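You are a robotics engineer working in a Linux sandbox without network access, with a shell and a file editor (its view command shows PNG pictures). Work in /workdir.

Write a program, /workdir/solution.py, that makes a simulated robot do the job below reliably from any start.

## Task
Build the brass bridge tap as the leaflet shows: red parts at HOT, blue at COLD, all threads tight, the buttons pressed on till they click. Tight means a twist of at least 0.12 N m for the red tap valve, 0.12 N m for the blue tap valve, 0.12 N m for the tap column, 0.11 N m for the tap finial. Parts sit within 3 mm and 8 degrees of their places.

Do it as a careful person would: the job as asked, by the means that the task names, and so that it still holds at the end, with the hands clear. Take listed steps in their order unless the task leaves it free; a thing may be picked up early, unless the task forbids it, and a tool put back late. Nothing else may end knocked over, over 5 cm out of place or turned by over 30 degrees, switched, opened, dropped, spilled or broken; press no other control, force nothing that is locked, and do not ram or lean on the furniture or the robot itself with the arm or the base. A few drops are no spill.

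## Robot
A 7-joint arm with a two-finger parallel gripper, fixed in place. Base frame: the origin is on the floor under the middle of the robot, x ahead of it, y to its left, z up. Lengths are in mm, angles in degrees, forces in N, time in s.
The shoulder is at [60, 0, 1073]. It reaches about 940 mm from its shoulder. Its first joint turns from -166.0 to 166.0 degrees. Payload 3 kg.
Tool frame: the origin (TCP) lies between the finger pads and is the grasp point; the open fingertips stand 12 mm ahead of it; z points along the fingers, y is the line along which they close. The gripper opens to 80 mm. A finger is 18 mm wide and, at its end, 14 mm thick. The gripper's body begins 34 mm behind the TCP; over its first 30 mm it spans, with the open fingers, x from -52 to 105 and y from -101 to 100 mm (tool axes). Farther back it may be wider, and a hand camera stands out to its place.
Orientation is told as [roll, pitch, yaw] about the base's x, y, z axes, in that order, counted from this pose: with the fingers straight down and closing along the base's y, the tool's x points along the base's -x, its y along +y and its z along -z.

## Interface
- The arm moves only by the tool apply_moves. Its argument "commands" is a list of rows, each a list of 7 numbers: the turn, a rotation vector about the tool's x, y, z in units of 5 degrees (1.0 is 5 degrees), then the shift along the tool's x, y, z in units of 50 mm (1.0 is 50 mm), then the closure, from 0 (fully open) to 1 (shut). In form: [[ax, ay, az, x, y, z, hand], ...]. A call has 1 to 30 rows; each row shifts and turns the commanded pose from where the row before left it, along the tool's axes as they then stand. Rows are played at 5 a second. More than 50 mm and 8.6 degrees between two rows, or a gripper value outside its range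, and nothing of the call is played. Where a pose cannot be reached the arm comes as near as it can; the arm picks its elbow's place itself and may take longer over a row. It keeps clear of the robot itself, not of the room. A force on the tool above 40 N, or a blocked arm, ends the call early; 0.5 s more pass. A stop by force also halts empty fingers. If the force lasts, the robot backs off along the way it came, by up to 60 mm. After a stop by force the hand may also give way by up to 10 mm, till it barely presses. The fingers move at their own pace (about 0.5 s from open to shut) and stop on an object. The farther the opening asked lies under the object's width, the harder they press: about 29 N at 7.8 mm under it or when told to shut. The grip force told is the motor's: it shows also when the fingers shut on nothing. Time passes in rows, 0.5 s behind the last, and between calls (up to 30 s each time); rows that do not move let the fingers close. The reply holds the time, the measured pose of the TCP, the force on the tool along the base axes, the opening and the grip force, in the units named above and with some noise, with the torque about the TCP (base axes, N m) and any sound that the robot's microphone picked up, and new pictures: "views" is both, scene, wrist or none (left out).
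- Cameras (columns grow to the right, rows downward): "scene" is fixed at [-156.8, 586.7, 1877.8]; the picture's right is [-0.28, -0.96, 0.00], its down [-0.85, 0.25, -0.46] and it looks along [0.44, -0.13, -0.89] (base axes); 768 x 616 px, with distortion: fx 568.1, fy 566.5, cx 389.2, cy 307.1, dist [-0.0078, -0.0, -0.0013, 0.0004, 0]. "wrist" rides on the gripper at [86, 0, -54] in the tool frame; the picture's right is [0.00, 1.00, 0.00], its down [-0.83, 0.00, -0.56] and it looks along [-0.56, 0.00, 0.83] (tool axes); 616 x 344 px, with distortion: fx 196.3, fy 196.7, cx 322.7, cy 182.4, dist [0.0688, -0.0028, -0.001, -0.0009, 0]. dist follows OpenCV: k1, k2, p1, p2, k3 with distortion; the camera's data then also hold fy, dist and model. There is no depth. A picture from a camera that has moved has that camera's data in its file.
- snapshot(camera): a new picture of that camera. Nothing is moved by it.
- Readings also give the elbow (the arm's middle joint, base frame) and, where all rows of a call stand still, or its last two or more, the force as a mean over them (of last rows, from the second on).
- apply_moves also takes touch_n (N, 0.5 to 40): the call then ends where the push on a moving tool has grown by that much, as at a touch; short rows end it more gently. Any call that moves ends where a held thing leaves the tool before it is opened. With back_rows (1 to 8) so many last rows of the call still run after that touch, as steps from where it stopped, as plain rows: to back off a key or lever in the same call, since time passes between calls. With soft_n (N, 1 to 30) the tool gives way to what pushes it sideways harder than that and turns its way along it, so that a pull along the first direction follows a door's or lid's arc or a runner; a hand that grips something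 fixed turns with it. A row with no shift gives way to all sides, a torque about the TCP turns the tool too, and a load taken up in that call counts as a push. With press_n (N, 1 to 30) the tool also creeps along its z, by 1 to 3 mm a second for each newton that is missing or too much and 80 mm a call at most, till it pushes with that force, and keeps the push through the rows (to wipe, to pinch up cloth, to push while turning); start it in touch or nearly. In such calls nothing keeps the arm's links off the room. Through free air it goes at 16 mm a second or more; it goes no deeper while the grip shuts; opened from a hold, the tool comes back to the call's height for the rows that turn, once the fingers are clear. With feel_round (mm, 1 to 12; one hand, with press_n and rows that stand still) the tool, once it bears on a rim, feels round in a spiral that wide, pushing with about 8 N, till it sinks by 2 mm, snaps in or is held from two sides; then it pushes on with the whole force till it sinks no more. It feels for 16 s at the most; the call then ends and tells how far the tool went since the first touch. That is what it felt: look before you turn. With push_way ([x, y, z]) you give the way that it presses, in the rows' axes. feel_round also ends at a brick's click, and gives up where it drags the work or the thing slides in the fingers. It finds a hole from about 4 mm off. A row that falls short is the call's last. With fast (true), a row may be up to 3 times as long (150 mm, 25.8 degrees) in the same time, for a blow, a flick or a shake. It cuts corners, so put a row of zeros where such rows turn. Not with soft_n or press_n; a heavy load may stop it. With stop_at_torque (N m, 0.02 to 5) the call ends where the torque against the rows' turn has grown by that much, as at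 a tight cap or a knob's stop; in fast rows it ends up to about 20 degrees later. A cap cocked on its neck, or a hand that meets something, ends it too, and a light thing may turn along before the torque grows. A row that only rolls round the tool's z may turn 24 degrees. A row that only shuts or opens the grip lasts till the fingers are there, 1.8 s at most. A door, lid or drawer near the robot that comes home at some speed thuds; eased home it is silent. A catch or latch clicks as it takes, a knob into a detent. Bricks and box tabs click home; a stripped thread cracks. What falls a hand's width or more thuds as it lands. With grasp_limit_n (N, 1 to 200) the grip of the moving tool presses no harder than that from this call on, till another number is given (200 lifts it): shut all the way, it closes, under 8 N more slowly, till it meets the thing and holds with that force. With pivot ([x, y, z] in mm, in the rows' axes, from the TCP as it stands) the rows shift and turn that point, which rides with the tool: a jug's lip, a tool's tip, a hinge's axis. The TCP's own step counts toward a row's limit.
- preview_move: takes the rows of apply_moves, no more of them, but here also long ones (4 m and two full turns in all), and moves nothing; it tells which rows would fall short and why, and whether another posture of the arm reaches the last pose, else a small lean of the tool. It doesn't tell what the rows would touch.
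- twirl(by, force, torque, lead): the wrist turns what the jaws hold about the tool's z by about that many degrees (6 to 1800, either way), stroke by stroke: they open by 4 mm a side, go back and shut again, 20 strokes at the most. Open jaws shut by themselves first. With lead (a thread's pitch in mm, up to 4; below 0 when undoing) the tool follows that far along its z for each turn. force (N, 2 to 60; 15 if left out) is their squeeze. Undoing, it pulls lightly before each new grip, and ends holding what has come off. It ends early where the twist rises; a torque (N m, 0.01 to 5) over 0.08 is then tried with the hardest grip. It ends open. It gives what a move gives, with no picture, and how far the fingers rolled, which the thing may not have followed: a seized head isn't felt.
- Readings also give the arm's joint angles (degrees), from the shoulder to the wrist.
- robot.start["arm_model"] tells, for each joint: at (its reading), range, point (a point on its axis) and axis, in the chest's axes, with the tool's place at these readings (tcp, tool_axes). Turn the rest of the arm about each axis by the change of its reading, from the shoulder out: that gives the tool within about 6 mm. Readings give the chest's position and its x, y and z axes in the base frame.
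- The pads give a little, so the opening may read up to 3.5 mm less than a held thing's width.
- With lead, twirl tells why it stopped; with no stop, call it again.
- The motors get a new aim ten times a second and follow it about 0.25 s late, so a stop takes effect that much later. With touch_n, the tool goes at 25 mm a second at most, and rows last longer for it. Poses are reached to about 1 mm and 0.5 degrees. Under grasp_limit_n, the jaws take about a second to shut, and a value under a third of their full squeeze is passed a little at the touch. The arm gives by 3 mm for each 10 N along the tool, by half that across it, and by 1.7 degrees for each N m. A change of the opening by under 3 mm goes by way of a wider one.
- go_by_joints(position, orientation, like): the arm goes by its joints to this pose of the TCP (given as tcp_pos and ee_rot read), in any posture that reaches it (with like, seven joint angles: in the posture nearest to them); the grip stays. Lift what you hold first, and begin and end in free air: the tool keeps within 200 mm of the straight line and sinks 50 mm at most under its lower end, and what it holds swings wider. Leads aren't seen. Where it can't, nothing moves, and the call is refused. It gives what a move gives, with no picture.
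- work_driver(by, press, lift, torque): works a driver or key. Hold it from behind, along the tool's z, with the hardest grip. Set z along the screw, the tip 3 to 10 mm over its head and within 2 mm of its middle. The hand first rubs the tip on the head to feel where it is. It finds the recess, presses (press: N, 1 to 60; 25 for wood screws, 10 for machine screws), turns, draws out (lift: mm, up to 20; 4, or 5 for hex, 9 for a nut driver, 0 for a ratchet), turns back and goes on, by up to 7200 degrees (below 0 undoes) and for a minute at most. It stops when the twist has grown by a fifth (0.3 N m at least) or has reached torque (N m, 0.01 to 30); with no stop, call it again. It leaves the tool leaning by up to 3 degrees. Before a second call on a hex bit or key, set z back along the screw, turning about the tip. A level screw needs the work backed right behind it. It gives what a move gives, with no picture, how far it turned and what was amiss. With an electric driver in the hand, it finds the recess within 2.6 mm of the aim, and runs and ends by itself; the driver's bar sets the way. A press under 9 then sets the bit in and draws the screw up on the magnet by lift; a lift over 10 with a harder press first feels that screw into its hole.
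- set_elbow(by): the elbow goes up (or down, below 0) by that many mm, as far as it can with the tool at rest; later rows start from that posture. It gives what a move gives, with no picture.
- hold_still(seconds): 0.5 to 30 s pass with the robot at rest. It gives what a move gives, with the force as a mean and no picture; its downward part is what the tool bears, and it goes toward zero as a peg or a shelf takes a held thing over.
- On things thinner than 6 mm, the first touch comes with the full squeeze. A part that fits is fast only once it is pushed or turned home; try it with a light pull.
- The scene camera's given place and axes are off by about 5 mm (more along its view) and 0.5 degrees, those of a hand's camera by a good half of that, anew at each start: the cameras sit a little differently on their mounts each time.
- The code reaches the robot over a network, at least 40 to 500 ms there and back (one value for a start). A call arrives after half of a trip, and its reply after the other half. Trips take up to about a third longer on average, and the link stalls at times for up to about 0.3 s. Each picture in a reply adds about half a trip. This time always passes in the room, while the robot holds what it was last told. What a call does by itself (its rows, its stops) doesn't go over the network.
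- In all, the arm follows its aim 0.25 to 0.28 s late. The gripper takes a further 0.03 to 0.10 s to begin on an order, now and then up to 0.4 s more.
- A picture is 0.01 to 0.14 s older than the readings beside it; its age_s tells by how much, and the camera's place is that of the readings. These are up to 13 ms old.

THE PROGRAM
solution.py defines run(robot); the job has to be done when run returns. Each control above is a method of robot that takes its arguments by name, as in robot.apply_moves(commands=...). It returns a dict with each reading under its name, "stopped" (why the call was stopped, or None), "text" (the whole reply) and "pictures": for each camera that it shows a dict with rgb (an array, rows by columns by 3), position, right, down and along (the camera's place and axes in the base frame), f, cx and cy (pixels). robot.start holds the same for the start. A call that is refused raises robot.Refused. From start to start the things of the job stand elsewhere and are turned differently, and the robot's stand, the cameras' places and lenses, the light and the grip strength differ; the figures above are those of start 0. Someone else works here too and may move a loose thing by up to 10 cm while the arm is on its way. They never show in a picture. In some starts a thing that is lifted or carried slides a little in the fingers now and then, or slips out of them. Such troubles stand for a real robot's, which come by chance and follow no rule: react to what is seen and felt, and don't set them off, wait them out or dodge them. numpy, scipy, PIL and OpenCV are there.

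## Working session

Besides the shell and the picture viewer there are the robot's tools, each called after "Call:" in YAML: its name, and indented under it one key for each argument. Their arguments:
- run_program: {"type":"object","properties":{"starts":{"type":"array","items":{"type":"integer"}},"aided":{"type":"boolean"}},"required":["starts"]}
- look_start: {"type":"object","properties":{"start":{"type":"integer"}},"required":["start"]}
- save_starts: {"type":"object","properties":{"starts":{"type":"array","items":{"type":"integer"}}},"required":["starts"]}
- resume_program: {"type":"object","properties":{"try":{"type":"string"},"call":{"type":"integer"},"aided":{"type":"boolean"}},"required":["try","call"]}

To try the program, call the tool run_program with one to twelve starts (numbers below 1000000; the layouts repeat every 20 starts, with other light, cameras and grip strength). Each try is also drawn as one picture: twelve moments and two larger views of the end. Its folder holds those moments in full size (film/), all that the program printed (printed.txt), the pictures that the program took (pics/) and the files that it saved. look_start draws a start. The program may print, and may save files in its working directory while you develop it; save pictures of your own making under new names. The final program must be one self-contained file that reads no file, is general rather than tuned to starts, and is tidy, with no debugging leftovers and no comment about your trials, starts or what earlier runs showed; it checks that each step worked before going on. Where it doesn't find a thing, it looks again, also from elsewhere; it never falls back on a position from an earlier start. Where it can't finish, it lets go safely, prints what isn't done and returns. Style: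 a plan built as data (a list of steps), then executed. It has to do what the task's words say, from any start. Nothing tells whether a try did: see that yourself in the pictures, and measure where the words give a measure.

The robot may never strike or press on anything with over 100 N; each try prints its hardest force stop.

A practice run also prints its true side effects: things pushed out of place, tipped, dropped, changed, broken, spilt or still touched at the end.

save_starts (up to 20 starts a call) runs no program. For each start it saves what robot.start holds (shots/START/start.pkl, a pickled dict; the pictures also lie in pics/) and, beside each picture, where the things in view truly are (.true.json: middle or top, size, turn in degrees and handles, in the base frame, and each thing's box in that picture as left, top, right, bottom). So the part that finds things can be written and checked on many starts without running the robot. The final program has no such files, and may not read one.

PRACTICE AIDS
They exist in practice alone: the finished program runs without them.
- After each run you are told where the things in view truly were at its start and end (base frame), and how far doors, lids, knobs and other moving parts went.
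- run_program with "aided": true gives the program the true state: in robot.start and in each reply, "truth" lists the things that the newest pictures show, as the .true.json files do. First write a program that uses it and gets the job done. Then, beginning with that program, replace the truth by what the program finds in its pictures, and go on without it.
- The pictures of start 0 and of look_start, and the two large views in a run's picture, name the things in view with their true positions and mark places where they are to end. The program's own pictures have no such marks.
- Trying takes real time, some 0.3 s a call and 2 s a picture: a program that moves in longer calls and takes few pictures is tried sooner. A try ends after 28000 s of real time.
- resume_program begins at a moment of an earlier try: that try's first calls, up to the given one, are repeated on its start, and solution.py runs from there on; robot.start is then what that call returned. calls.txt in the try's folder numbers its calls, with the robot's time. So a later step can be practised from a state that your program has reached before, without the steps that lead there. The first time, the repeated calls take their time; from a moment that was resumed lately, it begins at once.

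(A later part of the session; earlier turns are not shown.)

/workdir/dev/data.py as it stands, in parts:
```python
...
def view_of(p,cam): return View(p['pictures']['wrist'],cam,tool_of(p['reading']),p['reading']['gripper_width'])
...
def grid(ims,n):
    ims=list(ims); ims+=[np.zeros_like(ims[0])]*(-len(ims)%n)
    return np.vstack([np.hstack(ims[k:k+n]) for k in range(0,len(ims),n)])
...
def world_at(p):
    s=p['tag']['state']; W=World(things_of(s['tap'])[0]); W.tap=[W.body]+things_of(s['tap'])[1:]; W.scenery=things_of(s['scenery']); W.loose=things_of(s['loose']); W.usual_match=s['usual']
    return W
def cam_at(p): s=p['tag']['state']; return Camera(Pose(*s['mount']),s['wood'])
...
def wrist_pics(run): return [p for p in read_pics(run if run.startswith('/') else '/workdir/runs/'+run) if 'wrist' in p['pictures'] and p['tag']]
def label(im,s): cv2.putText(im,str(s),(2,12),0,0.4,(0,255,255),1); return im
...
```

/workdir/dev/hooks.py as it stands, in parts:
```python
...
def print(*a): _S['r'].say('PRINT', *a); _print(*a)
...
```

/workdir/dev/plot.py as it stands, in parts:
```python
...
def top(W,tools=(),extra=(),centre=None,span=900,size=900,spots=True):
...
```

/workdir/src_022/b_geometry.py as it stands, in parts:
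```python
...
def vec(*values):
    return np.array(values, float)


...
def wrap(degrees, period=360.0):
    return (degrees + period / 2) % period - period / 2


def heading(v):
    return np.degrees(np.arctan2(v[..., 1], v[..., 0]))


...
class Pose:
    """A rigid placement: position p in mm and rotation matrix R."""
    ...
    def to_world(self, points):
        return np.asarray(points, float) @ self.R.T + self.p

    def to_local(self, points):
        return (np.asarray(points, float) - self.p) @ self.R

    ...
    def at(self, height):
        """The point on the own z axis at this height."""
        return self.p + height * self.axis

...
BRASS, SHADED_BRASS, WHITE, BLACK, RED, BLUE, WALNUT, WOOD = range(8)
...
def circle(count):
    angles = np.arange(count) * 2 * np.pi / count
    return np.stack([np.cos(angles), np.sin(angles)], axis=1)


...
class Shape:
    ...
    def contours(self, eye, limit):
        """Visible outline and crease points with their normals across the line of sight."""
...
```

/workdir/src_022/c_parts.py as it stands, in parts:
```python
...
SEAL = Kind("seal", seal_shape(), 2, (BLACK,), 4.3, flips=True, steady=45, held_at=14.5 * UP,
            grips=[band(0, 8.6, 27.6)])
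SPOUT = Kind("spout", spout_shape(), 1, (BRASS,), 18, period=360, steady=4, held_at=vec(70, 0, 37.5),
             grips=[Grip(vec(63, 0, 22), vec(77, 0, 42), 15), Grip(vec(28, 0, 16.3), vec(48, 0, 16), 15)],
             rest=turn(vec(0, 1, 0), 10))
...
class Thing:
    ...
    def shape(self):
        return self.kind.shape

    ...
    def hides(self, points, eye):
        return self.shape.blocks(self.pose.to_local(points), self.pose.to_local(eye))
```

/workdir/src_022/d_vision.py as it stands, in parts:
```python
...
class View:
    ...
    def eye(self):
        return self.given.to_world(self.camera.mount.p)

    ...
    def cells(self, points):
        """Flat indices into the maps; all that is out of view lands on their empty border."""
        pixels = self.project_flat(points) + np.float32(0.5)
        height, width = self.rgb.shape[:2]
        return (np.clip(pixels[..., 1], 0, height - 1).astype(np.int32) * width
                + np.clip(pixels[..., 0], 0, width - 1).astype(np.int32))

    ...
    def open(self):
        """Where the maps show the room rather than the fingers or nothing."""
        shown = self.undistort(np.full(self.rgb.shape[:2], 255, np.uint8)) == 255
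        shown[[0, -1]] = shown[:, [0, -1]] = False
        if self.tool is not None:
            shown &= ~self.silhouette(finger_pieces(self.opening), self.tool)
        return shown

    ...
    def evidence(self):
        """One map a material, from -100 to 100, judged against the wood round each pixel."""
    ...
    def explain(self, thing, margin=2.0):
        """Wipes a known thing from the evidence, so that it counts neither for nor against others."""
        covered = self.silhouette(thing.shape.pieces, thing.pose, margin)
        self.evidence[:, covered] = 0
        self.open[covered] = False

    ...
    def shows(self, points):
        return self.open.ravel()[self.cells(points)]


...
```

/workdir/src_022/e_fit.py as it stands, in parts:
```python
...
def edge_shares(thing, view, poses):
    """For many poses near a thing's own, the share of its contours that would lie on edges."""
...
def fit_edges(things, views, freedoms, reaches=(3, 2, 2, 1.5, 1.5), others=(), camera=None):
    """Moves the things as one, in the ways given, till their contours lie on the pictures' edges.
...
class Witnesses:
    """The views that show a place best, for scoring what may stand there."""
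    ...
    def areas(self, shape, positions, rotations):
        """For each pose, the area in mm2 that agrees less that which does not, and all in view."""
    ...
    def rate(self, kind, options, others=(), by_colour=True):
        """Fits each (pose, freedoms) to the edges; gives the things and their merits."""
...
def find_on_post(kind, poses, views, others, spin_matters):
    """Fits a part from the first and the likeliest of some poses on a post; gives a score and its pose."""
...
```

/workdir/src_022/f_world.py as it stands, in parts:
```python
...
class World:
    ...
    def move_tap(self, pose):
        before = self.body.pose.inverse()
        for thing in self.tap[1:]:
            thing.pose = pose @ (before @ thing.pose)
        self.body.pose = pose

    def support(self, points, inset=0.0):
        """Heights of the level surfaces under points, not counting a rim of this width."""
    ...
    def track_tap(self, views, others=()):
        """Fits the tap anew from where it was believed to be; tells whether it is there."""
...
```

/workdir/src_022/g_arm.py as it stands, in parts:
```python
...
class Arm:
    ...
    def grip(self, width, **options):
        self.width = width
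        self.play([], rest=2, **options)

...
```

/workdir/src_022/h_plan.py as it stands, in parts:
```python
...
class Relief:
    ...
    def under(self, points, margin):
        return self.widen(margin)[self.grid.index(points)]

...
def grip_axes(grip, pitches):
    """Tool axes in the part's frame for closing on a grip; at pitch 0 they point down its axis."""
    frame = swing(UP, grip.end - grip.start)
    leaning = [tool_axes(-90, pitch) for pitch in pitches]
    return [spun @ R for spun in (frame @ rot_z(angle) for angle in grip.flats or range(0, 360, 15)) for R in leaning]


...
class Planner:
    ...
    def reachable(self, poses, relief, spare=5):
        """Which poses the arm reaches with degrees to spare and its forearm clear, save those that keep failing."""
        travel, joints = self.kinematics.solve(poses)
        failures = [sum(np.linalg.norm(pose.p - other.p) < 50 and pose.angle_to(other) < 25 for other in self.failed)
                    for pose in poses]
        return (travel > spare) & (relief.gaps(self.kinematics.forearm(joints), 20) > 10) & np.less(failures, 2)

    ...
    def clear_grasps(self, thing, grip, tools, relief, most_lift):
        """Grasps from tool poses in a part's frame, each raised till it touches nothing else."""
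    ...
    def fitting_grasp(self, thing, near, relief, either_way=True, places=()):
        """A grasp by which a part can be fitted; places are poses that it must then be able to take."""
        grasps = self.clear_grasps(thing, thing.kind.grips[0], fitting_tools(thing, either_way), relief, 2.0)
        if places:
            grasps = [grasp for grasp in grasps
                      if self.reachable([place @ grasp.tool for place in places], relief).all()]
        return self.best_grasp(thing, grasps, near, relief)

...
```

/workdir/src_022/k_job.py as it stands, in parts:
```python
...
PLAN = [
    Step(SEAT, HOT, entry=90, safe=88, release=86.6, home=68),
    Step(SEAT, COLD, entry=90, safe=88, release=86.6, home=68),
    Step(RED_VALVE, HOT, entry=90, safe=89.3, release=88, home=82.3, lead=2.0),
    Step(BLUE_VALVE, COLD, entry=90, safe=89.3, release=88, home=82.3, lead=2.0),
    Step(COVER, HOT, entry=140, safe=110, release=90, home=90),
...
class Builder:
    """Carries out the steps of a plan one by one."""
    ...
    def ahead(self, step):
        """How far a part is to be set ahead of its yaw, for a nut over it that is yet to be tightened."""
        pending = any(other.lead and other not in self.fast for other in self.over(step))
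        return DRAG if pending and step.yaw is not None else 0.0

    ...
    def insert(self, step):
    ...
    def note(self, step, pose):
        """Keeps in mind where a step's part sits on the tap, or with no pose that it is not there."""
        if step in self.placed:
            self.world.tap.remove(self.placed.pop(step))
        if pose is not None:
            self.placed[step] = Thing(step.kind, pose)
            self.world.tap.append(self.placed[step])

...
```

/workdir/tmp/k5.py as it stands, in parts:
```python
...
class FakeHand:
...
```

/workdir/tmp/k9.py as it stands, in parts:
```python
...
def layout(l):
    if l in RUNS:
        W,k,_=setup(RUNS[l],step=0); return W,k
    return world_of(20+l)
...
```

View /workdir/tmp/o.png

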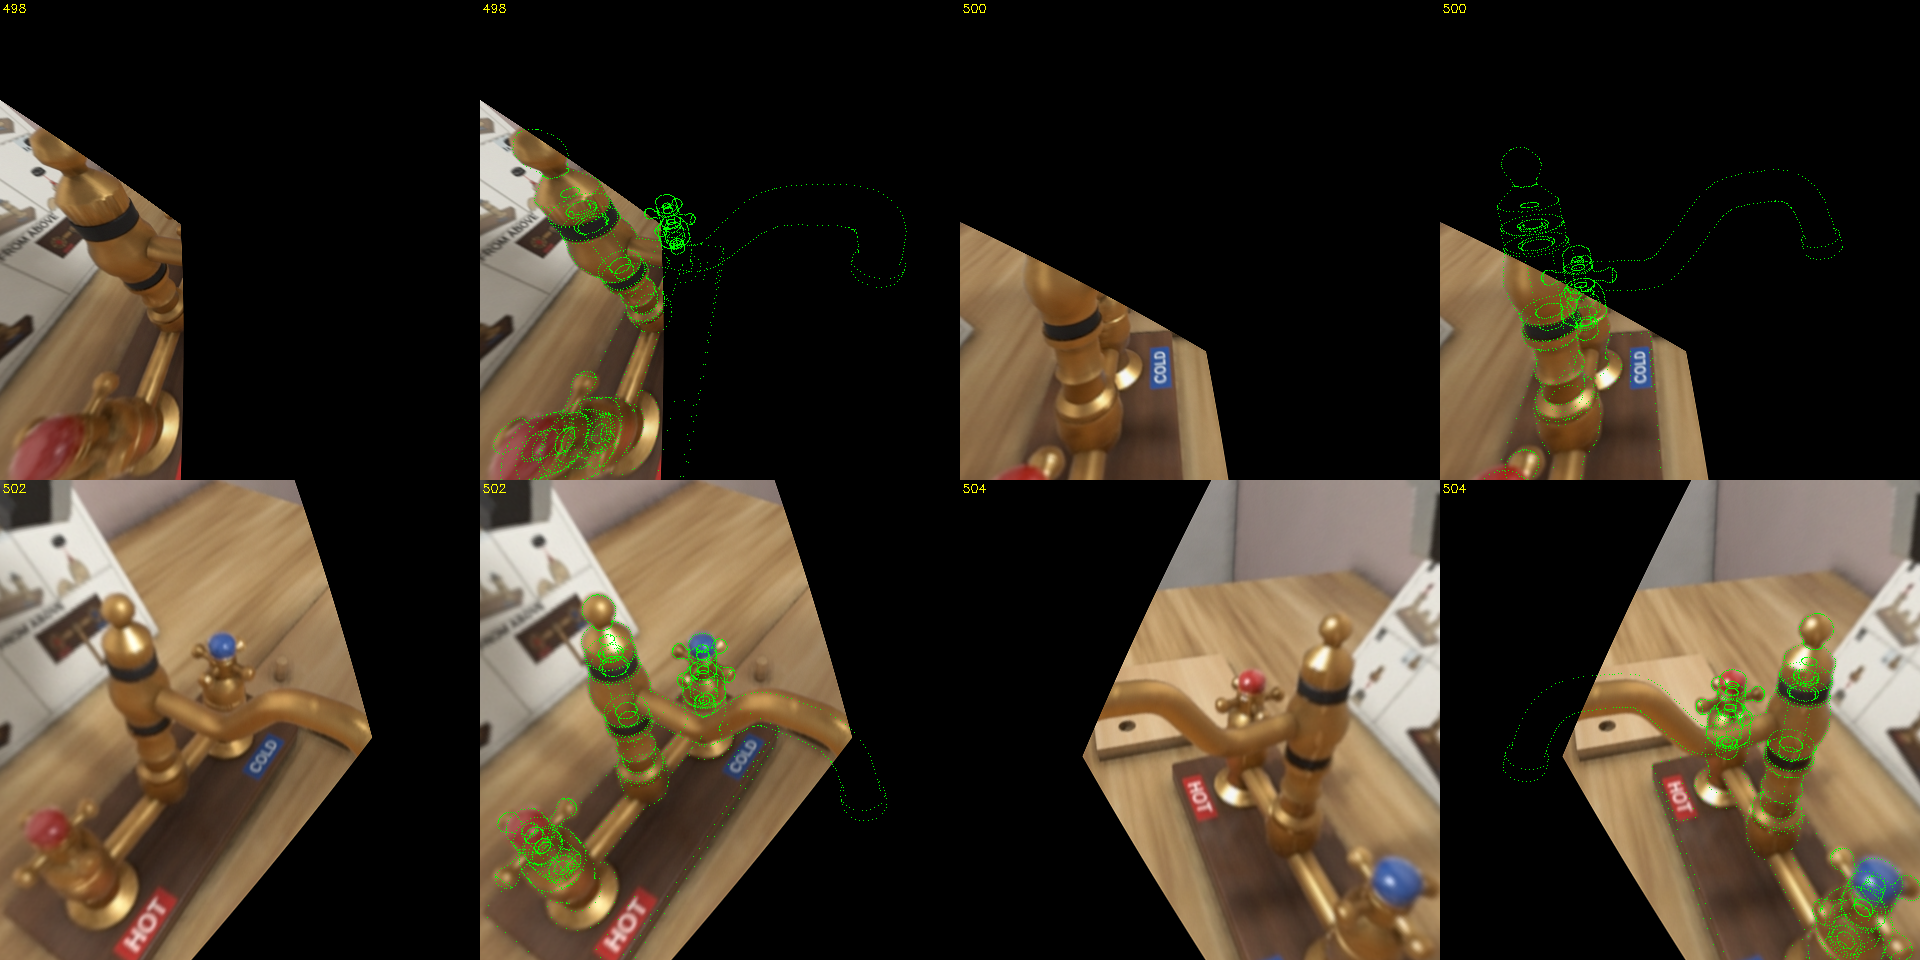

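```bash
cd /workdir && cat > tmp/y3.py <<'E'
import sys,glob; sys.path.insert(0,'/workdir/dev')
from plot import *
SPIN=np.eye(6)[:,[5]]
def tr(p):
    T={}
    for u in p['truth'] or []: T.setdefault(u['name'],[]).append(u)
    return T
for run in sys.argv[1:]:
    P=wrist_pics(run); groups=[]
    for p in P:
        by=p['tag']['by'][0]
        if by not in('examine','disturbed','withdraw') or not p['tag']['state']: continue
        if by!='withdraw' and groups and groups[-1][-1]['tag']['by'][0]==by and len(groups[-1])==1 and p['n']-groups[-1][-1]['n']<6: groups[-1].append(p)
        else: groups.append([p])
    for g in groups:
        p=g[-1]; W=world_at(p); cam=cam_at(p); st=PLAN[p['tag']['step']]; by=p['tag']['by'][0]
        steps=[PLAN[6],PLAN[7],PLAN[12]] if by=='disturbed' else [st] if st.yaw is not None else []
        if not steps: continue
        views=[view_of(q,cam) for q in g]; ok=W.track_tap(views)
        T={}; [T.update(tr(q)) for q in g]
        if 'bridge tap body' not in T: continue
        b=T['bridge tap body'][0]
        for s in steps:
            me=[t for t in W.tap if t.kind is s.kind and np.linalg.norm(t.pose.p-s.pose(W.body,s.home).p)<40]
            c=T.get('swan spout' if s.kind is SPOUT else 'cross handle',[])
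            if not me or not c: continue
            u=min(c,key=lambda u:np.linalg.norm(me[0].centre-u['centre']))
            if np.linalg.norm(me[0].centre-u['centre'])>45 or u['tilt']>3 and u['tilt']<170: continue
            true=wrap(u['yaw']-b['yaw'],s.kind.period)
            if s.kind is SPOUT: true2=wrap(heading(np.array(u['centre'])-b['centre'])+90-b['yaw'])
            else: true2=true
            others=[t for t in W.tap if t is not me[0]]
            W.explain(views,[])
            poses=[s.pose(W.body,h,sp) for h in np.arange(s.home,s.entry+3,3.5) for sp in range(0,s.kind.period,6)]
            sc,pose=find_on_post(s.kind,poses,views,others,True)
            if pose is None: continue
            f=lambda pose: wrap(pose.yaw-W.body.pose.yaw-s.yaw,s.kind.period)
            out=[]
            wit=Witnesses(views,poses[0].at(s.kind.anchor),spread=15)
            opts=[(s.pose(W.body,s.home,sp+d),SPIN) for sp in [f(pose)] for d in (-8,-4,0,4,8)]
            th,me_=wit.rate(s.kind,opts,others); t=th[me_.argmax()]; fit_edges([t],views,SPIN,(1.5,1.5,1.5),others)
            print(run,p['n'],by,s.kind.name,ok,f"true={true:.0f}/{true2:.1f} old={f(pose)-true2:.1f} dz={pose.p[2]-W.floor-s.home:.1f} spin={f(t.pose)-true2:.1f} sc={sc:.2f} bodyerr={wrap(W.body.pose.yaw-b['yaw']):.1f}",flush=True)
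E
export OMP_NUM_THREADS=1; (python tmp/y3.py $(ls runs | grep ^021) > tmp/y3a.txt 2>&1 &  python tmp/y3.py $(ls runs | grep ^022) > tmp/y3b.txt 2>&1; wait); cat tmp/y3a.txt tmp/y3b.txt | grep spout | cut -c1-130
```

```text
021_start32 346 withdraw spout True true=24/23.6 old=0.2 dz=1.2 spin=-0.1 sc=1.00 bodyerr=0.2
021_start32 350 examine spout True true=24/23.6 old=0.1 dz=0.0 spin=-0.2 sc=1.10 bodyerr=0.0
021_start36 380 withdraw spout True true=23/22.9 old=-131.1 dz=1.3 spin=-127.4 sc=1.12 bodyerr=0.1
021_start36 446 examine spout True true=18/19.2 old=-0.5 dz=-2.5 spin=-0.2 sc=0.97 bodyerr=-0.4
021_start36 456 withdraw spout True true=-1/-0.6 old=0.0 dz=2.3 spin=0.1 sc=0.92 bodyerr=-0.3
021_start36 462 examine spout True true=-1/-0.6 old=-0.1 dz=-0.6 spin=0.1 sc=1.12 bodyerr=-0.2
021_start36 466 disturbed spout True true=-1/-0.6 old=0.2 dz=-1.8 spin=-0.1 sc=1.06 bodyerr=-0.1
021_start37 443 withdraw spout True true=24/24.7 old=-0.9 dz=2.3 spin=-0.9 sc=0.79 bodyerr=0.1
021_start37 447 examine spout True true=24/24.7 old=-0.5 dz=3.4 spin=-0.4 sc=0.93 bodyerr=-0.2
021_start43 322 withdraw spout True true=23/23.0 old=1.0 dz=3.1 spin=-3.1 sc=0.74 bodyerr=-0.3
021_start43 326 examine spout True true=23/23.0 old=-4.8 dz=2.6 spin=-1.0 sc=0.93 bodyerr=-0.1
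021_start43 337 withdraw spout True true=24/23.8 old=0.2 dz=0.3 spin=0.2 sc=0.95 bodyerr=-0.2
021_start43 380 examine spout True true=21/22.2 old=1.7 dz=3.4 spin=-2.3 sc=0.85 bodyerr=-0.4
021_start43 392 withdraw spout True true=2/2.2 old=-2.5 dz=0.5 spin=1.4 sc=0.52 bodyerr=-0.3
021_start43 396 disturbed spout True true=2/2.2 old=3.1 dz=1.5 spin=2.7 sc=0.96 bodyerr=-0.4
021_start61 368 withdraw spout True true=26/25.8 old=-2.0 dz=2.0 spin=-2.2 sc=0.68 bodyerr=0.0
021_start61 372 examine spout True true=26/25.8 old=-1.4 dz=0.2 spin=3.2 sc=0.83 bodyerr=0.2
021_start61 422 examine spout True true=22/22.9 old=1.3 dz=1.2 spin=1.5 sc=1.08 bodyerr=-0.1
021_start61 434 withdraw spout True true=1/1.2 old=-1.2 dz=0.8 spin=-1.2 sc=1.00 bodyerr=-0.1
021_start61 438 examine spout True true=1/1.2 old=-1.2 dz=-2.1 spin=-1.5 sc=1.12 bodyerr=0.1
021_start61 442 disturbed spout True true=1/1.2 old=-1.5 dz=0.6 spin=2.5 sc=1.02 bodyerr=-0.3
021_start61 452 disturbed spout True true=1/1.2 old=-1.7 dz=-0.5 spin=-2.4 sc=1.09 bodyerr=0.0
021_start67 388 withdraw spout True true=24/23.5 old=0.6 dz=1.3 spin=0.7 sc=0.69 bodyerr=0.6
021_start67 392 examine spout True true=24/23.5 old=0.9 dz=-1.4 spin=1.0 sc=0.87 bodyerr=0.3
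021_start67 442 examine spout True true=9/9.0 old=-3.5 dz=3.9 spin=0.3 sc=0.54 bodyerr=0.1
021_start67 454 withdraw spout True true=6/5.7 old=0.2 dz=0.7 spin=0.1 sc=0.70 bodyerr=0.3
021_start67 458 examine spout True true=6/5.7 old=-0.1 dz=-0.5 spin=-0.0 sc=0.90 bodyerr=0.2
021_start67 468 withdraw spout True true=-1/-1.0 old=0.8 dz=-0.2 spin=0.3 sc=0.54 bodyerr=0.2
021_start67 472 disturbed spout True true=-1/-1.0 old=0.2 dz=-1.9 spin=-0.1 sc=0.84 bodyerr=0.2
021_start67 480 disturbed spout True true=-1/-1.0 old=0.7 dz=-1.2 spin=0.8 sc=0.60 bodyerr=0.3
021_start67 489 disturbed spout True true=-1/-1.0 old=0.5 dz=-1.2 spin=0.6 sc=0.80 bodyerr=0.2
021_start75 416 withdraw spout True true=26/25.8 old=-1.6 dz=3.8 spin=-1.4 sc=0.75 bodyerr=0.2
021_start75 420 examine spout True true=26/25.8 old=-1.6 dz=3.8 spin=-1.3 sc=0.80 bodyerr=0.2
021_start75 431 withdraw spout True true=25/25.0 old=-1.1 dz=5.2 spin=-1.1 sc=0.79 bodyerr=-0.0
021_start75 435 examine spout True true=25/25.0 old=-1.0 dz=1.2 spin=-1.0 sc=1.06 bodyerr=0.3
021_start75 446 withdraw spout True true=25/25.8 old=-1.8 dz=4.0 spin=-2.0 sc=0.79 bodyerr=0.2
021_start75 450 examine spout True true=25/25.8 old=-1.4 dz=-0.7 spin=-1.2 sc=0.91 bodyerr=0.2
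021_start75 505 examine spout True true=23/23.7 old=-0.1 dz=-0.3 spin=-0.6 sc=0.95 bodyerr=0.3
021_start75 516 withdraw spout True true=1/1.8 old=-1.9 dz=0.3 spin=-2.0 sc=1.00 bodyerr=0.3
021_start75 520 examine spout True true=1/1.8 old=-1.4 dz=-2.0 spin=-0.7 sc=1.12 bodyerr=0.2
021_start75 524 disturbed spout True true=1/1.8 old=-2.0 dz=-0.0 spin=-2.4 sc=1.03 bodyerr=0.1
021_start75 532 disturbed spout True true=1/1.8 old=-2.3 dz=-0.3 spin=-2.9 sc=1.13 bodyerr=0.2
021_start75 541 disturbed spout True true=1/1.8 old=-2.3 dz=-0.1 spin=-2.9 sc=1.12 bodyerr=0.2
021_start89 434 withdraw spout True true=24/24.3 old=-0.5 dz=3.8 spin=-0.6 sc=0.83 bodyerr=-0.1
021_start89 438 examine spout True true=24/24.3 old=-0.3 dz=3.3 spin=-0.2 sc=1.08 bodyerr=-0.2
021_start90 391 withdraw spout True true=25/24.6 old=-0.7 dz=1.0 spin=-0.8 sc=0.81 bodyerr=0.6
022_start49 368 withdraw spout True true=24/24.3 old=-0.6 dz=0.5 spin=-0.7 sc=0.95 bodyerr=0.1
022_start49 415 examine spout True true=20/20.7 old=3.5 dz=3.8 spin=-0.7 sc=0.72 bodyerr=-0.0
022_start49 426 withdraw spout True true=9/9.5 old=146.3 dz=1.8 spin=137.8 sc=1.18 bodyerr=-0.0
022_start49 441 withdraw spout True true=1/1.1 old=-0.9 dz=1.7 spin=-0.3 sc=1.07 bodyerr=0.0
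022_start49 445 disturbed spout True true=1/1.1 old=-1.2 dz=-0.2 spin=-1.3 sc=1.10 bodyerr=-0.1
022_start49 454 disturbed spout True true=1/1.1 old=-1.2 dz=-0.1 spin=-1.2 sc=1.17 bodyerr=-0.1
022_start49 467 disturbed spout True true=1/1.1 old=-1.1 dz=-0.7 spin=-1.1 sc=1.10 bodyerr=-0.0
022_start49 476 disturbed spout True true=1/1.1 old=-1.4 dz=-0.2 spin=-1.7 sc=1.16 bodyerr=-0.0
022_start50 437 withdraw spout True true=23/23.2 old=-125.5 dz=0.8 spin=-125.9 sc=1.02 bodyerr=0.6
022_start50 510 examine spout True true=21/21.6 old=2.3 dz=3.3 spin=-1.4 sc=0.77 bodyerr=0.2
022_start50 522 withdraw spout True true=20/19.8 old=-1.5 dz=1.6 spin=-1.4 sc=0.75 bodyerr=0.5
022_start50 526 examine spout True true=20/19.8 old=-1.4 dz=0.3 spin=-0.8 sc=0.94 bodyerr=0.3
022_start50 538 withdraw spout True true=1/1.0 old=-0.5 dz=0.7 spin=-0.4 sc=0.98 bodyerr=0.4
022_start50 542 disturbed spout True true=1/1.0 old=-0.2 dz=-2.0 spin=-0.4 sc=1.03 bodyerr=0.3
022_start50 563 disturbed spout True true=1/1.0 old=-0.4 dz=-1.6 spin=-0.4 sc=1.08 bodyerr=0.4
022_start60 416 withdraw spout True true=11/11.2 old=1.0 dz=2.6 spin=1.2 sc=0.70 bodyerr=-0.3
022_start60 422 examine spout True true=11/11.2 old=1.2 dz=-0.4 spin=1.6 sc=1.09 bodyerr=-0.4
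022_start60 432 withdraw spout True true=24/23.7 old=0.7 dz=0.3 spin=1.3 sc=0.98 bodyerr=-0.2
022_start60 503 examine spout True true=15/15.4 old=2.5 dz=10.3 spin=-0.9 sc=0.75 bodyerr=-0.1
022_start60 514 withdraw spout True true=1/1.2 old=-1.3 dz=0.6 spin=-1.4 sc=0.93 bodyerr=-0.3
022_start60 518 disturbed spout True true=1/1.2 old=-0.8 dz=-0.4 spin=-0.3 sc=1.02 bodyerr=-0.3
022_start62 598 withdraw spout True true=-17/-16.9 old=3.9 dz=0.4 spin=2.7 sc=0.81 bodyerr=0.2
022_start62 604 examine spout True true=-17/-16.9 old=-1.5 dz=0.2 spin=-1.9 sc=0.94 bodyerr=-0.1
022_start62 673 examine spout True true=22/22.3 old=1.2 dz=2.9 spin=0.6 sc=0.94 bodyerr=-0.1
022_start62 685 withdraw spout True true=0/-1.0 old=0.8 dz=1.2 spin=0.9 sc=1.11 bodyerr=-0.1
022_start62 689 disturbed spout True true=0/-1.0 old=0.8 dz=-1.0 spin=0.5 sc=1.15 bodyerr=0.1
022_start62 699 disturbed spout True true=0/-1.0 old=0.7 dz=-0.9 spin=0.4 sc=1.16 bodyerr=0.0
022_start64 394 withdraw spout True true=24/23.9 old=0.2 dz=-0.0 spin=0.2 sc=0.81 bodyerr=-0.3
022_start64 457 examine spout True true=19/18.6 old=-0.9 dz=-0.4 spin=3.1 sc=0.68 bodyerr=-0.5
022_start64 467 withdraw spout True true=-1/-1.5 old=1.1 dz=-1.1 spin=0.8 sc=0.71 bodyerr=-0.4
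022_start64 471 disturbed spout True true=-1/-1.5 old=0.8 dz=-0.8 spin=0.8 sc=1.07 bodyerr=-0.3
022_start66 354 withdraw spout True true=26/26.0 old=-2.1 dz=-0.3 spin=-2.5 sc=0.61 bodyerr=0.7
022_start66 398 examine spout True true=26/27.3 old=-3.5 dz=-0.8 spin=-3.9 sc=0.81 bodyerr=0.4
022_start66 409 withdraw spout True true=1/2.1 old=-1.2 dz=0.1 spin=-1.6 sc=1.04 bodyerr=0.6
022_start66 413 disturbed spout True true=1/2.1 old=-1.7 dz=-0.4 spin=-1.7 sc=0.96 bodyerr=0.4
022_start66 421 disturbed spout True true=1/2.1 old=-1.0 dz=-1.4 spin=-1.3 sc=0.98 bodyerr=0.3
022_start66 429 disturbed spout True true=1/2.1 old=-2.5 dz=-1.2 spin=-3.1 sc=0.92 bodyerr=0.1
022_start66 437 disturbed spout True true=1/2.1 old=-2.2 dz=-1.3 spin=-2.3 sc=0.96 bodyerr=0.3
022_start68 428 withdraw spout True true=25/24.7 old=-0.6 dz=3.2 spin=-0.6 sc=0.79 bodyerr=0.1
022_start68 514 examine spout True true=20/19.5 old=4.3 dz=5.8 spin=0.1 sc=0.69 bodyerr=-0.2
022_start68 525 withdraw spout True true=-3/-2.5 old=2.6 dz=-0.1 spin=-1.4 sc=0.41 bodyerr=0.1
022_start68 529 examine spout True true=-3/-2.5 old=-3.0 dz=4.0 spin=-2.6 sc=0.63 bodyerr=0.2
022_start68 541 withdraw spout True true=20/19.5 old=-1.4 dz=0.9 spin=-1.4 sc=0.57 bodyerr=0.1
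022_start68 545 disturbed spout True true=20/19.5 old=-1.6 dz=-0.7 spin=-1.6 sc=0.98 bodyerr=-0.0
022_start68 570 disturbed spout True true=20/19.5 old=-1.8 dz=-0.1 spin=-2.2 sc=1.09 bodyerr=0.1
022_start68 582 examine spout True true=20/19.5 old=-0.5 dz=1.7 spin=0.1 sc=1.00 bodyerr=0.2
022_start68 593 withdraw spout True true=1/0.8 old=-0.7 dz=-0.1 spin=-0.7 sc=0.90 bodyerr=0.2
022_start68 597 disturbed spout True true=1/0.8 old=-0.1 dz=-1.7 spin=0.6 sc=0.97 bodyerr=-0.1
022_start68 605 disturbed spout True true=1/0.8 old=-1.1 dz=-0.5 spin=-1.5 sc=0.99 bodyerr=-0.0
022_start72 420 withdraw spout True true=25/26.2 old=-2.4 dz=2.2 spin=-2.7 sc=0.75 bodyerr=0.4
022_start72 466 examine spout True true=23/23.3 old=0.7 dz=-1.7 spin=-3.4 sc=0.78 bodyerr=0.6
022_start72 477 withdraw spout True true=8/8.3 old=-2.4 dz=2.0 spin=-2.1 sc=0.82 bodyerr=0.1
022_start72 481 examine spout True true=8/8.3 old=-2.4 dz=2.5 spin=-2.8 sc=0.80 bodyerr=0.3
022_start72 492 withdraw spout True true=3/2.3 old=-1.8 dz=-1.3 spin=-1.2 sc=0.79 bodyerr=0.5
022_start72 496 disturbed spout True true=3/2.3 old=-2.3 dz=-0.2 spin=2.0 sc=0.92 bodyerr=0.4
022_start72 504 disturbed spout True true=3/2.3 old=-2.5 dz=0.4 spin=1.8 sc=0.99 bodyerr=0.3
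022_start73 432 withdraw spout True true=26/25.5 old=-1.6 dz=3.5 spin=-1.8 sc=0.59 bodyerr=0.2
022_start74 413 withdraw spout True true=23/23.0 old=1.1 dz=2.6 spin=1.0 sc=0.74 bodyerr=-0.3
022_start74 468 examine spout True true=18/18.9 old=-1.2 dz=2.8 spin=-1.3 sc=0.73 bodyerr=-0.5
022_start74 480 withdraw spout True true=0/0.8 old=-1.1 dz=0.2 spin=-1.6 sc=0.69 bodyerr=-0.5
022_start74 484 disturbed spout True true=0/0.8 old=-0.7 dz=0.1 spin=-0.5 sc=0.94 bodyerr=-0.4
022_start74 494 disturbed spout True true=0/0.8 old=-0.9 dz=-0.3 spin=-1.3 sc=1.17 bodyerr=-0.4
022_start74 503 disturbed spout True true=0/0.8 old=-1.1 dz=-0.3 spin=-1.5 sc=1.15 bodyerr=-0.4
022_start74 516 disturbed spout True true=0/0.8 old=-0.5 dz=-0.3 spin=-0.3 sc=1.08 bodyerr=-0.4
022_start77 388 withdraw spout True true=26/26.6 old=-2.4 dz=-4.6 spin=1.9 sc=0.66 bodyerr=0.3
022_start77 458 examine spout True true=19/19.2 old=-0.3 dz=-2.2 spin=-0.3 sc=1.00 bodyerr=0.0
022_start77 469 withdraw spout True true=0/0.6 old=-0.5 dz=0.5 spin=-0.5 sc=1.19 bodyerr=0.3
022_start77 475 disturbed spout True true=0/0.6 old=-0.6 dz=-0.9 spin=-0.6 sc=1.16 bodyerr=0.4
022_start79 385 withdraw spout True true=24/23.6 old=-126.0 dz=0.7 spin=-126.4 sc=1.15 bodyerr=0.6
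022_start79 436 examine spout True true=20/19.4 old=-1.1 dz=0.0 spin=-0.5 sc=1.07 bodyerr=0.5
022_start79 446 withdraw spout True true=1/0.4 old=0.1 dz=0.8 spin=0.1 sc=1.21 bodyerr=0.2
022_start79 450 disturbed spout True true=1/0.4 old=-0.3 dz=-0.9 spin=-0.8 sc=1.25 bodyerr=0.4
```

```bash
cd /workdir && cat > tmp/y4.py <<'E'
import sys,glob; sys.path.insert(0,'/workdir/dev')
from plot import *
def tr(p):
    T={}
    for u in p['truth'] or []: T.setdefault(u['name'],[]).append(u)
    return T
cases=[]
for run in sys.argv[2:]:
    P=wrist_pics(run); groups=[]
    for p in P:
        by=p['tag']['by'][0]
        if by not in('examine','disturbed','withdraw') or not p['tag']['state']: continue
        if by!='withdraw' and groups and groups[-1][-1]['tag']['by'][0]==by and len(groups[-1])==1 and p['n']-groups[-1][-1]['n']<6: groups[-1].append(p)
        else: groups.append([p])
    for g in groups:
        p=g[-1]; W=world_at(p); cam=cam_at(p); k=p['tag']['step']; by=p['tag']['by'][0]
        steps=[6,7,12] if by=='disturbed' else [k] if PLAN[k].yaw is not None else []
        if not steps: continue
        views=[view_of(q,cam) for q in g]; ok=W.track_tap(views)
        T={}; [T.update(tr(q)) for q in g]
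        if 'bridge tap body' not in T or not ok: continue
        b=T['bridge tap body'][0]
        for k in steps:
            s=PLAN[k]
            me=[i for i,t in enumerate(W.tap) if t.kind is s.kind and np.linalg.norm(t.pose.p-s.pose(W.body,s.home).p)<40]
            c=T.get('swan spout' if s.kind is SPOUT else 'cross handle',[])
            if not me or not c: continue
            m=W.tap[me[0]]
            u=min(c,key=lambda u:np.linalg.norm(m.centre-u['centre']))
            if np.linalg.norm(m.centre-u['centre'])>45 or u['tilt']>3 and u['tilt']<170: continue
            true=wrap(u['yaw']-b['yaw'],s.kind.period)
            if s.kind is SPOUT: true=(true+wrap(heading(np.array(u['centre'])-b['centre'])+90-b['yaw']))/2
            cases.append(dict(run=run,n=p['n'],by=by,step=k,g=g,body=(W.body.pose.p,W.body.pose.R),me=me[0],true=true,byaw=b['yaw'],z=u['centre'][2]))
pickle.dump(cases,open(sys.argv[1],'wb')); print(len(cases))
E
export OMP_NUM_THREADS=1; (python tmp/y4.py tmp/ga.pkl $(ls runs | grep ^021) &  python tmp/y4.py tmp/gb.pkl $(ls runs | grep ^022); wait); cat tmp/y3a.txt tmp/y3b.txt | grep handle | awk '{print $3,$6,$7,$8,$9}' | sed 's/[a-z]*=//g' | python -c "
import sys,numpy as np,collections
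D=collections.defaultdict(list)
for l in sys.stdin:
    a=l.split(); D[a[0]].append((float(a[1].split('/')[0]),float(a[2]),float(a[3]),float(a[4])))
for k,v in D.items():
    v=np.array(v); print(k,len(v),'true',np.percentile(abs(v[:,0]),[50,90,100]),'old',np.percentile(abs(v[:,1]),[50,90,100]),'spin',np.percentile(abs(v[:,3]),[50,90,100]),'dz',np.percentile(v[:,2],[0,50,100]))
"
```

```text
88
148
withdraw 46 true [0. 1. 1.] old [0.3 0.9 1.6] spin [0.45 1.15 2.5 ] dz [-0.9 -0.4  0.8]
disturbed 72 true [0. 1. 5.] old [0.7  2.27 3.2 ] spin [0.9  2.79 6.2 ] dz [-1.7 -0.7  0.3]
```

```bash
cd /workdir && cat > tmp/y5.py <<'E'
import sys,glob; sys.path.insert(0,'/workdir/dev')
from plot import *
C=[c for c in pickle.load(open(sys.argv[1],'rb')) if c['step'] in (12,15)]
out=[]
def polar(thing,view,poses,others,blur=1.0,step=1.5):
    # outline only, inside brass and outside not
    points,normals,mat,outline=thing.shape.contours(thing.pose.to_local(view.eye),900)
    points,normals=points[outline],normals[outline]
    wp=thing.pose.to_world(points); seen=view.shows(wp)
    for o in others: seen[seen]=~o.hides(wp[seen],view.eye)
    points,normals=points[seen],normals[seen]
    ev=view.evidence[BRASS].ravel().astype('f4')
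    a=np.array([ev[view.cells(p.to_world(points-step*normals).astype('f4'))]-ev[view.cells(p.to_world(points+step*normals).astype('f4'))] for p in poses])
    return a.sum(1)/100, len(points)
for c in C:
    p=c['g'][-1]; W=world_at(p); W.move_tap(Pose(*c['body'])); cam=cam_at(p); views=[view_of(q,cam) for q in c['g']]
    s=PLAN[12]; others=[t for i,t in enumerate(W.tap) if i!=c['me']]
    true=c['true']+wrap(c['byaw']-W.body.pose.yaw)*0
    d=np.arange(-10,10.01,0.25); poses=[s.pose(W.body,s.home,round(true)+x) for x in d]; th=Thing(SPOUT,poses[40])
    wit=Witnesses(views,poses[0].at(18),spread=15)
    r=dict(c=(c['run'],c['n'],c['by']),d=d+round(true)-true,z=c['z'])
    r['area']=wit.areas(SPOUT.shape,[q.p for q in poses],[q.R for q in poses])[0]
    r['edge']=sum(edge_shares(th,v,poses) for v in views)
    for st in (1,2,3): r[f'pol{st}']=sum(polar(th,v,poses,others,step=st)[0] for v in views)
    out.append(r)
pickle.dump(out,open(sys.argv[1]+'.out','wb'))
E
export OMP_NUM_THREADS=1; (python tmp/y5.py tmp/ga.pkl &  python tmp/y5.py tmp/gb.pkl; wait); cat > tmp/y6.py <<'E'
import pickle,numpy as np
from scipy import ndimage
R=pickle.load(open('tmp/ga.pkl.out','rb'))+pickle.load(open('tmp/gb.pkl.out','rb'))
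for by in ('withdraw','examine','disturbed'):
  for k in ('area','edge','pol1','pol2','pol3'):
    e=np.array([r['d'][ndimage.gaussian_filter1d(r[k],2).argmax()] for r in R if r['c'][2]==by])
    print(by,k,len(e),'mean %.2f'%e.mean(),np.percentile(abs(e),[50,75,90,97,100]).round(1))
E
python tmp/y6.py
```

```text
withdraw area 47 mean -0.43 [0.5 0.9 1.3 1.7 4. ]
withdraw edge 47 mean -0.32 [0.4 0.6 0.7 1.  6. ]
withdraw pol1 47 mean -0.30 [0.3 0.6 0.8 1.2 5.8]
withdraw pol2 47 mean -0.33 [0.4 0.6 0.8 1.  7. ]
withdraw pol3 47 mean -0.25 [0.4 0.6 0.9 1.2 2.5]
examine area 35 mean -0.03 [0.6 1.  1.2 1.5 1.8]
examine edge 35 mean -0.04 [0.5 0.7 0.9 1.2 1.2]
examine pol1 35 mean -0.00 [0.6 0.9 1.2 1.3 2.3]
examine pol2 35 mean -0.07 [0.5 0.8 1.2 1.3 1.8]
examine pol3 35 mean -0.14 [0.4 0.8 1.1 1.3 1.5]
disturbed area 36 mean -0.54 [0.9 1.8 2.1 2.7 4.3]
disturbed edge 36 mean -0.01 [0.3 0.6 0.8 1.  1. ]
disturbed pol1 36 mean 0.68 [1.5 2.1 3.4 4.4 4.5]
disturbed pol2 36 mean 0.34 [0.5 1.  1.8 4.3 4.9]
disturbed pol3 36 mean 0.04 [0.4 0.7 1.1 1.4 1.8]
```

```bash
cd /workdir && cat tmp/k9.py; cat tmp/k10.py; cat tmp/g1.py; cat tmp/k5.py
```

```text
import sys,os; sys.path.insert(0,'/workdir/tmp')
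from k5 import *
from plot import setup,top
RUNS={}
for f in sorted(glob.glob('tmp/states/*.pkl')):
    run=f.split('/')[-1][:-4]
    if run[:3] in('013','014','015','016','021'): RUNS[int(run.split('start')[1])%20]=run
def layout(l):
    if l in RUNS:
        W,k,_=setup(RUNS[l],step=0); return W,k
    return world_of(20+l)
if __name__=='__main__':
    for l in map(int,sys.argv[1:]):
        print('layout',l,RUNS.get(l),flush=True)
        try: W,k=layout(l)
        except Exception as e: print('  none',repr(e)[:80]); continue
        if W.missing(): print('  missing',[x.name for x in W.missing()]); continue
        dry(W,k)
import sys,os,copy,io,contextlib; sys.path.insert(0,'/workdir/tmp')
from k9 import *
def clone(W):
    V=World(Thing(BODY,W.body.pose)); V.scenery=W.scenery; V.loose=[Thing(t.kind,t.pose) for t in W.loose]; V.bare_spots=W.bare_spots; return V
rng=np.random.default_rng(int(sys.argv[1]))
for l in map(int,sys.argv[2:]):
    W,k=layout(l)
    for t in list(W.loose):
        if sum(u.kind is t.kind for u in W.loose)>t.kind.count and t.pose.tilt>50: W.loose.remove(t)
    H=FakeHand(W,k); B=Builder(H,PLAN); tot=bad=0
    for step in PLAN[:-1]:
        with contextlib.redirect_stdout(io.StringIO()):
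            for a in range(4):
                try: B.make_room(step); break
                except Setback: pass
        if PLAN.index(step)>=8:
          for trial in range(5):
            V=clone(W); H2=FakeHand(V,k); B2=Builder(H2,PLAN); B2.fast=set(B.fast)
            for s,t in B.placed.items(): B2.note(s,t.pose)
            t=[t for t in V.loose if t.kind is step.kind][0]; rel=H2.planner.relief([t])
            for _ in range(200):
                d=rng.uniform(50,100)*level(rng.uniform(0,360)); u=Thing(t.kind,t.pose.moved(d).turned(rot_z(rng.uniform(-30,30)),t.centre+d))
                if rel.under(u.surface,9).max()<V.floor+1 and cKDTree(V.bare_spots).query(u.centre)[0]<60: break
            else: continue
            V.loose=[x for x in V.loose if x.kind is not t.kind]+[t]
            t.pose=u.pose.moved((V.floor-u.surface[:,2].min())*UP); tot+=1; p0=t.centre; im=None
            out=io.StringIO()
            try:
                with contextlib.redirect_stdout(out): B2.fetch(step); B2.choose_spin(step)
            except (Setback,Impasse) as e:
                bad+=1; print(l,step,W.body.pose.to_local(p0).round(),e,out.getvalue().count('shift'),flush=True); cv2.imwrite(f'tmp/bad_{l}_{PLAN.index(step)}_{trial}.png',top(V,span=800,size=500))
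        with contextlib.redirect_stdout(io.StringIO()): B.fetch(step); spin=B.choose_spin(step)
        H.held=None; B.note(step,step.pose(W.body,step.home,B.ahead(step))); B.fast.add(step)
    print('layout',l,bad,'of',tot,flush=True)
import sys,os; sys.path.insert(0,'/workdir/tmp')
from k9 import *
def solve3(k,poses,j3):
    want_p, want_R = np.array([p.p for p in poses]), np.array([p.R for p in poses]); self=k
    joints = np.tile(vec(0, 15, j3, 95, 0, 70, 0), (len(poses), 1))
    joints[:, 0], joints[:, 6] = self.bearing(want_p)-0.6*j3, -self.leans_and_twists(poses)[1]
    moving = [0, 1, 3, 4, 5, 6]
    for _ in range(22):
        p, R, points, axes = self.forward(joints)
        twist = Rotation.from_matrix(want_R @ R.transpose(0, 2, 1)).as_rotvec()
        error = np.hstack([want_p - p, twist * 300])
        jacobian = np.dstack([np.cross(axes, p[:, None] - points), axes * 300])[:, moving]
        normal = jacobian @ jacobian.transpose(0, 2, 1) + 100 * np.eye(6)
        step = np.degrees(np.linalg.solve(normal, jacobian @ error[..., None]))[..., 0]
        joints[:, moving] += step / np.maximum(np.abs(step).max(1, keepdims=True) / 20, 1)
        joints[:, 3] = np.maximum(joints[:, 3], STRETCHED_ELBOW)
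    spare = np.minimum(joints - self.limits[:, 0], self.limits[:, 1] - joints)
    spare[:, 3] = np.minimum(spare[:, 3], joints[:, 3] - STRETCHED_ELBOW)
    return np.where(np.linalg.norm(error, axis=1) < 2, spare.min(1), -1.0), joints
kind={'seal':SEAL,'finial':FINIAL}[sys.argv[1]]; grip=kind.grips[0]
for l in map(int,sys.argv[2:]):
    W,k=layout(l); W.loose=[]; H=FakeHand(W,k); B=Builder(H,PLAN); P=H.planner
    for s in PLAN[:13]: B.note(s,s.pose(W.body,s.home,B.ahead(s)))
    relief=P.relief(); print('layout',l,'yaw',round(W.body.pose.yaw-k.bearing(W.body.pose.p)),'r',k.distance(W.body.pose.p).round())
    for y in range(160,-201,-30):
        row=''
        for x in range(-210,211,30):
            p=W.body.pose.to_world(vec(x,y,0)); p[2]=W.support(p); t=Thing(kind,Pose(p))
            if relief.under(t.surface,1.5).max()>p[2]+1 and not (relief.under(t.surface,1.5).min()>p[2]-1 and relief.under(t.surface,1.5).max()>p[2]+150 and abs(y)>30): row+=' '; continue
            def tries(rolls):
                tools=[Pose(grip.middle-R@turn(vec(1,0,0),r)@vec(0,0,6),R@turn(vec(1,0,0),r)) for R in grip_axes(grip,range(-60,61,8)) for r in rolls]
                return [t.pose@g.tool for g in P.clear_grasps(t,grip,tools,relief,16) if g.opening<grip.width+10 and g.opening<grip.width+6]
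            def ok(poses,j3=0,m=20,g=10):
                if not poses: return False
                sp,J=solve3(k,poses[::1+len(poses)//60],j3); return ((sp>5)&(relief.gaps(k.forearm(J),m)>g)).any()
            a=tries([0])
            if ok(a): row+='.'; continue
            if ok(a,0,6,3): row+='m'; continue
            b=tries([-14,-7,7,14])
            if ok(b): row+='r'; continue
            if ok(b,0,6,3): row+='R'; continue
            if ok(a+b,40) or ok(a+b,-40): row+='e'; continue
            row+='F' if a+b else 'H'
        print('  ',' '.join(row),flush=True)
import sys; sys.path.insert(0,'/workdir/dev')
from data import *
cal=pickle.load(open('tmp/cal2.pkl','rb'))
def world_of(n):
    if n==49:
        p=[p for p in wrist_pics('013_start49') if p['tag']['step']==0][0]; W=world_at(p); W.bare_spots=pickle.load(open('runs/013_start49/bare.pkl','rb'))
        return W,Kinematics(pickle.load(open('runs/013_start49/start.pkl','rb')))
    T=things_of(pickle.load(open(f'tmp/world{n}.pkl','rb')))
    W=World(T[0]); W.scenery=[t for t in T[1:] if t.kind not in PARTS]; W.loose=[t for t in T if t.kind in PARTS]
    s=pickle.load(open(f'runs/011_start{n}/start.pkl','rb')); k=Kinematics(s)
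    cam=Camera(Pose(*cal[n]['mount'])); vs=survey_views(n,cam); cam.wood=wood_colour(vs)
    for t in W.loose:
        if t.kind in(RED_BUTTON,BLUE_BUTTON,SEAL,SEAT) and 0<t.pose.tilt<43 and not(n in(27,28) and t.kind is SEAL): t.pose=Pose((*t.centre[:2],W.support(t.centre)))
    W.explain(vs,W.things); W.find_bare_spots(vs); return W,k
class FakeArm:
    heard=set()
class FakeHand:
    def __init__(s,W,k): s.world=W; s.planner=Planner(k,W); s.arm=FakeArm(); s.arm.pose=Pose(W.body.pose.at(250),k.facing(W.body.pose.p,45)); s.held=None; s.k=k
    def inspect(s,t,near=None): return t
    def search(s,k): return [t for t in s.world.loose if t.kind is k]
    def pick(s,t,g):
        s.world.loose.remove(t); s.held=Thing(t.kind,g.tool.inverse()); s.w=g.grip.width; s.arm.pose=t.pose@g.tool; s.last=f'{t.kind.name} r={s.k.distance(t.centre):.0f} tilt {t.pose.tilt:.0f} cost {g.cost:.0f} lean {angle_between(s.arm.pose.axis,-UP):.0f} at {g.tool.p.round()}'
    def slide(s,t,g): print('     slide',t.kind.name,g.slide.round()); t.pose=t.pose.moved(g.slide)
    def put_down(s,res,sh=()):
        t0=time.time(); p=s.planner.putting_pose(s.held,s.w,s.arm.pose,res,sh)
        if not p: print('     NO PUT',s.last); s.held=None; raise Impasse('x')
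        t=Thing(s.held.kind,p@s.held.pose); tilt=angle_between(t.pose.R@t.kind.rest[2],UP); tilt=min(tilt,180-tilt) if t.kind.flips else tilt
        print('     shift',s.last,f'-> lean {angle_between(p.axis,-UP):.0f} tilt {tilt:.0f} r={s.k.distance(t.centre):.0f} moved {np.linalg.norm(p.p-s.arm.pose.p):.0f} cpu {time.time()-t0:.1f}')
        if t.kind is SPOUT and tilt>45: t=t.rested(spout_flank(t.pose),s.world.support(t.pose.p))
        if tilt<t.kind.steady and t.kind is not SPOUT: t.pose=Pose((*t.centre[:2],s.world.support(t.centre)),rot_z(t.pose.yaw))
        s.world.loose.append(t); s.held=None; s.arm.pose=p
def dry(W,k,steps=PLAN[:-1],before=None):
    H=FakeHand(W,k); B=Builder(H,PLAN)
    for s in PLAN[:PLAN.index(steps[0])]: B.placed[s]=None
    for step in steps:
        for a in range(3):
            try:
                t0=time.time(); B.make_room(step)
                if before and a==0: before(W,step)
                B.fetch(step); spin=B.choose_spin(step); H.held=None; B.note(step,step.pose(W.body,step.home,spin)); B.fast.add(step)
                off=B.spins(step,B.placed[step].pose)
                if time.time()-t0>12 or abs(off[0]-off[1])>1: print('   ',step,'spin',spin,'cpu',round(time.time()-t0))
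                break
            except Setback as e: print('   ',step,'SETBACK',e)
            except Impasse as e: print('   ',step,'IMPASSE',e); break
        else: print('FAILED',step); return
    step=SPOUT_STEP; part=B.placed[step]; spin,right=B.spins(step,part.pose); relief = B.planner.relief([part, *map(B.placed.get, B.over(step))])
    if not B.planner.fitting_grasp(part,H.arm.pose,relief,places=[step.pose(W.body,step.release,a) for a in (spin,right)]): print('FAILED swivel')
if __name__=='__main__':
  for n in map(int,sys.argv[1:]):
    print(n,flush=True); dry(*world_of(n))
```

```bash
cd /workdir && cat > tmp/g2.py <<'E'
import sys,os; sys.path.insert(0,'/workdir/tmp')
from k9 import *
ims=[]
for l in map(int,sys.argv[2:]):
    try: W,k=layout(l)
    except Exception as e: print(l,'none'); continue
    loose=W.loose; W.loose=[]; H=FakeHand(W,k); B=Builder(H,PLAN); P=H.planner
    for s in PLAN[:13]: B.note(s,s.pose(W.body,s.home,B.ahead(s)))
    relief=P.relief(); grip=SEAL.grips[0]; W.loose=loose
    im=top(W,span=900,size=450); c=W.body.pose.p; px=lambda P:(int(225-(P[1]-c[1])/2),int(225-(P[0]-c[0])/2))
    cv2.line(im,px(c),px(k.shoulder),(0,0,0),1); pts=[]
    for y in range(-200,201,25):
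        for x in range(-250,251,25):
            p=W.body.pose.to_world(vec(x,y,0)); p[2]=W.support(p); t=Thing(SEAL,Pose(p))
            if p[2]>W.floor+20 or relief.under(t.surface,1.5).max()>p[2]+1 and not (relief.under(t.surface,1.5).max()>p[2]+150): continue
            if P.fitting_grasp(t,H.arm.pose,relief): continue
            tools=[Pose(grip.middle-R@vec(0,0,6),R) for R in grip_axes(grip,range(-60,61,12))]
            a=[t.pose@g.tool for g in P.clear_grasps(t,grip,tools,relief,16)]
            ok=a and P.reachable(a[::1+len(a)//50],relief).any()
            cv2.circle(im,px(p),3,(0,200,200) if ok else (0,0,255),-1)
            if not ok: pts.append(p)
    ims.append(label(im,l)); cv2.imwrite(f'tmp/lane{l}.png',im); pickle.dump(pts,open(f'tmp/lane{l}.pkl','wb'))
cv2.imwrite(sys.argv[1],grid(ims,5))
E
export OMP_NUM_THREADS=1; time (timeout 560 python tmp/g2.py tmp/o1.png 0 1 2 3 4 5 6 7 8 9 & timeout 560 python tmp/g2.py tmp/o2.png 10 11 12 13 14 15 16 17 18 19; wait)
```

```text
real	3m28.886s
user	6m46.707s
sys	0m2.488s
```

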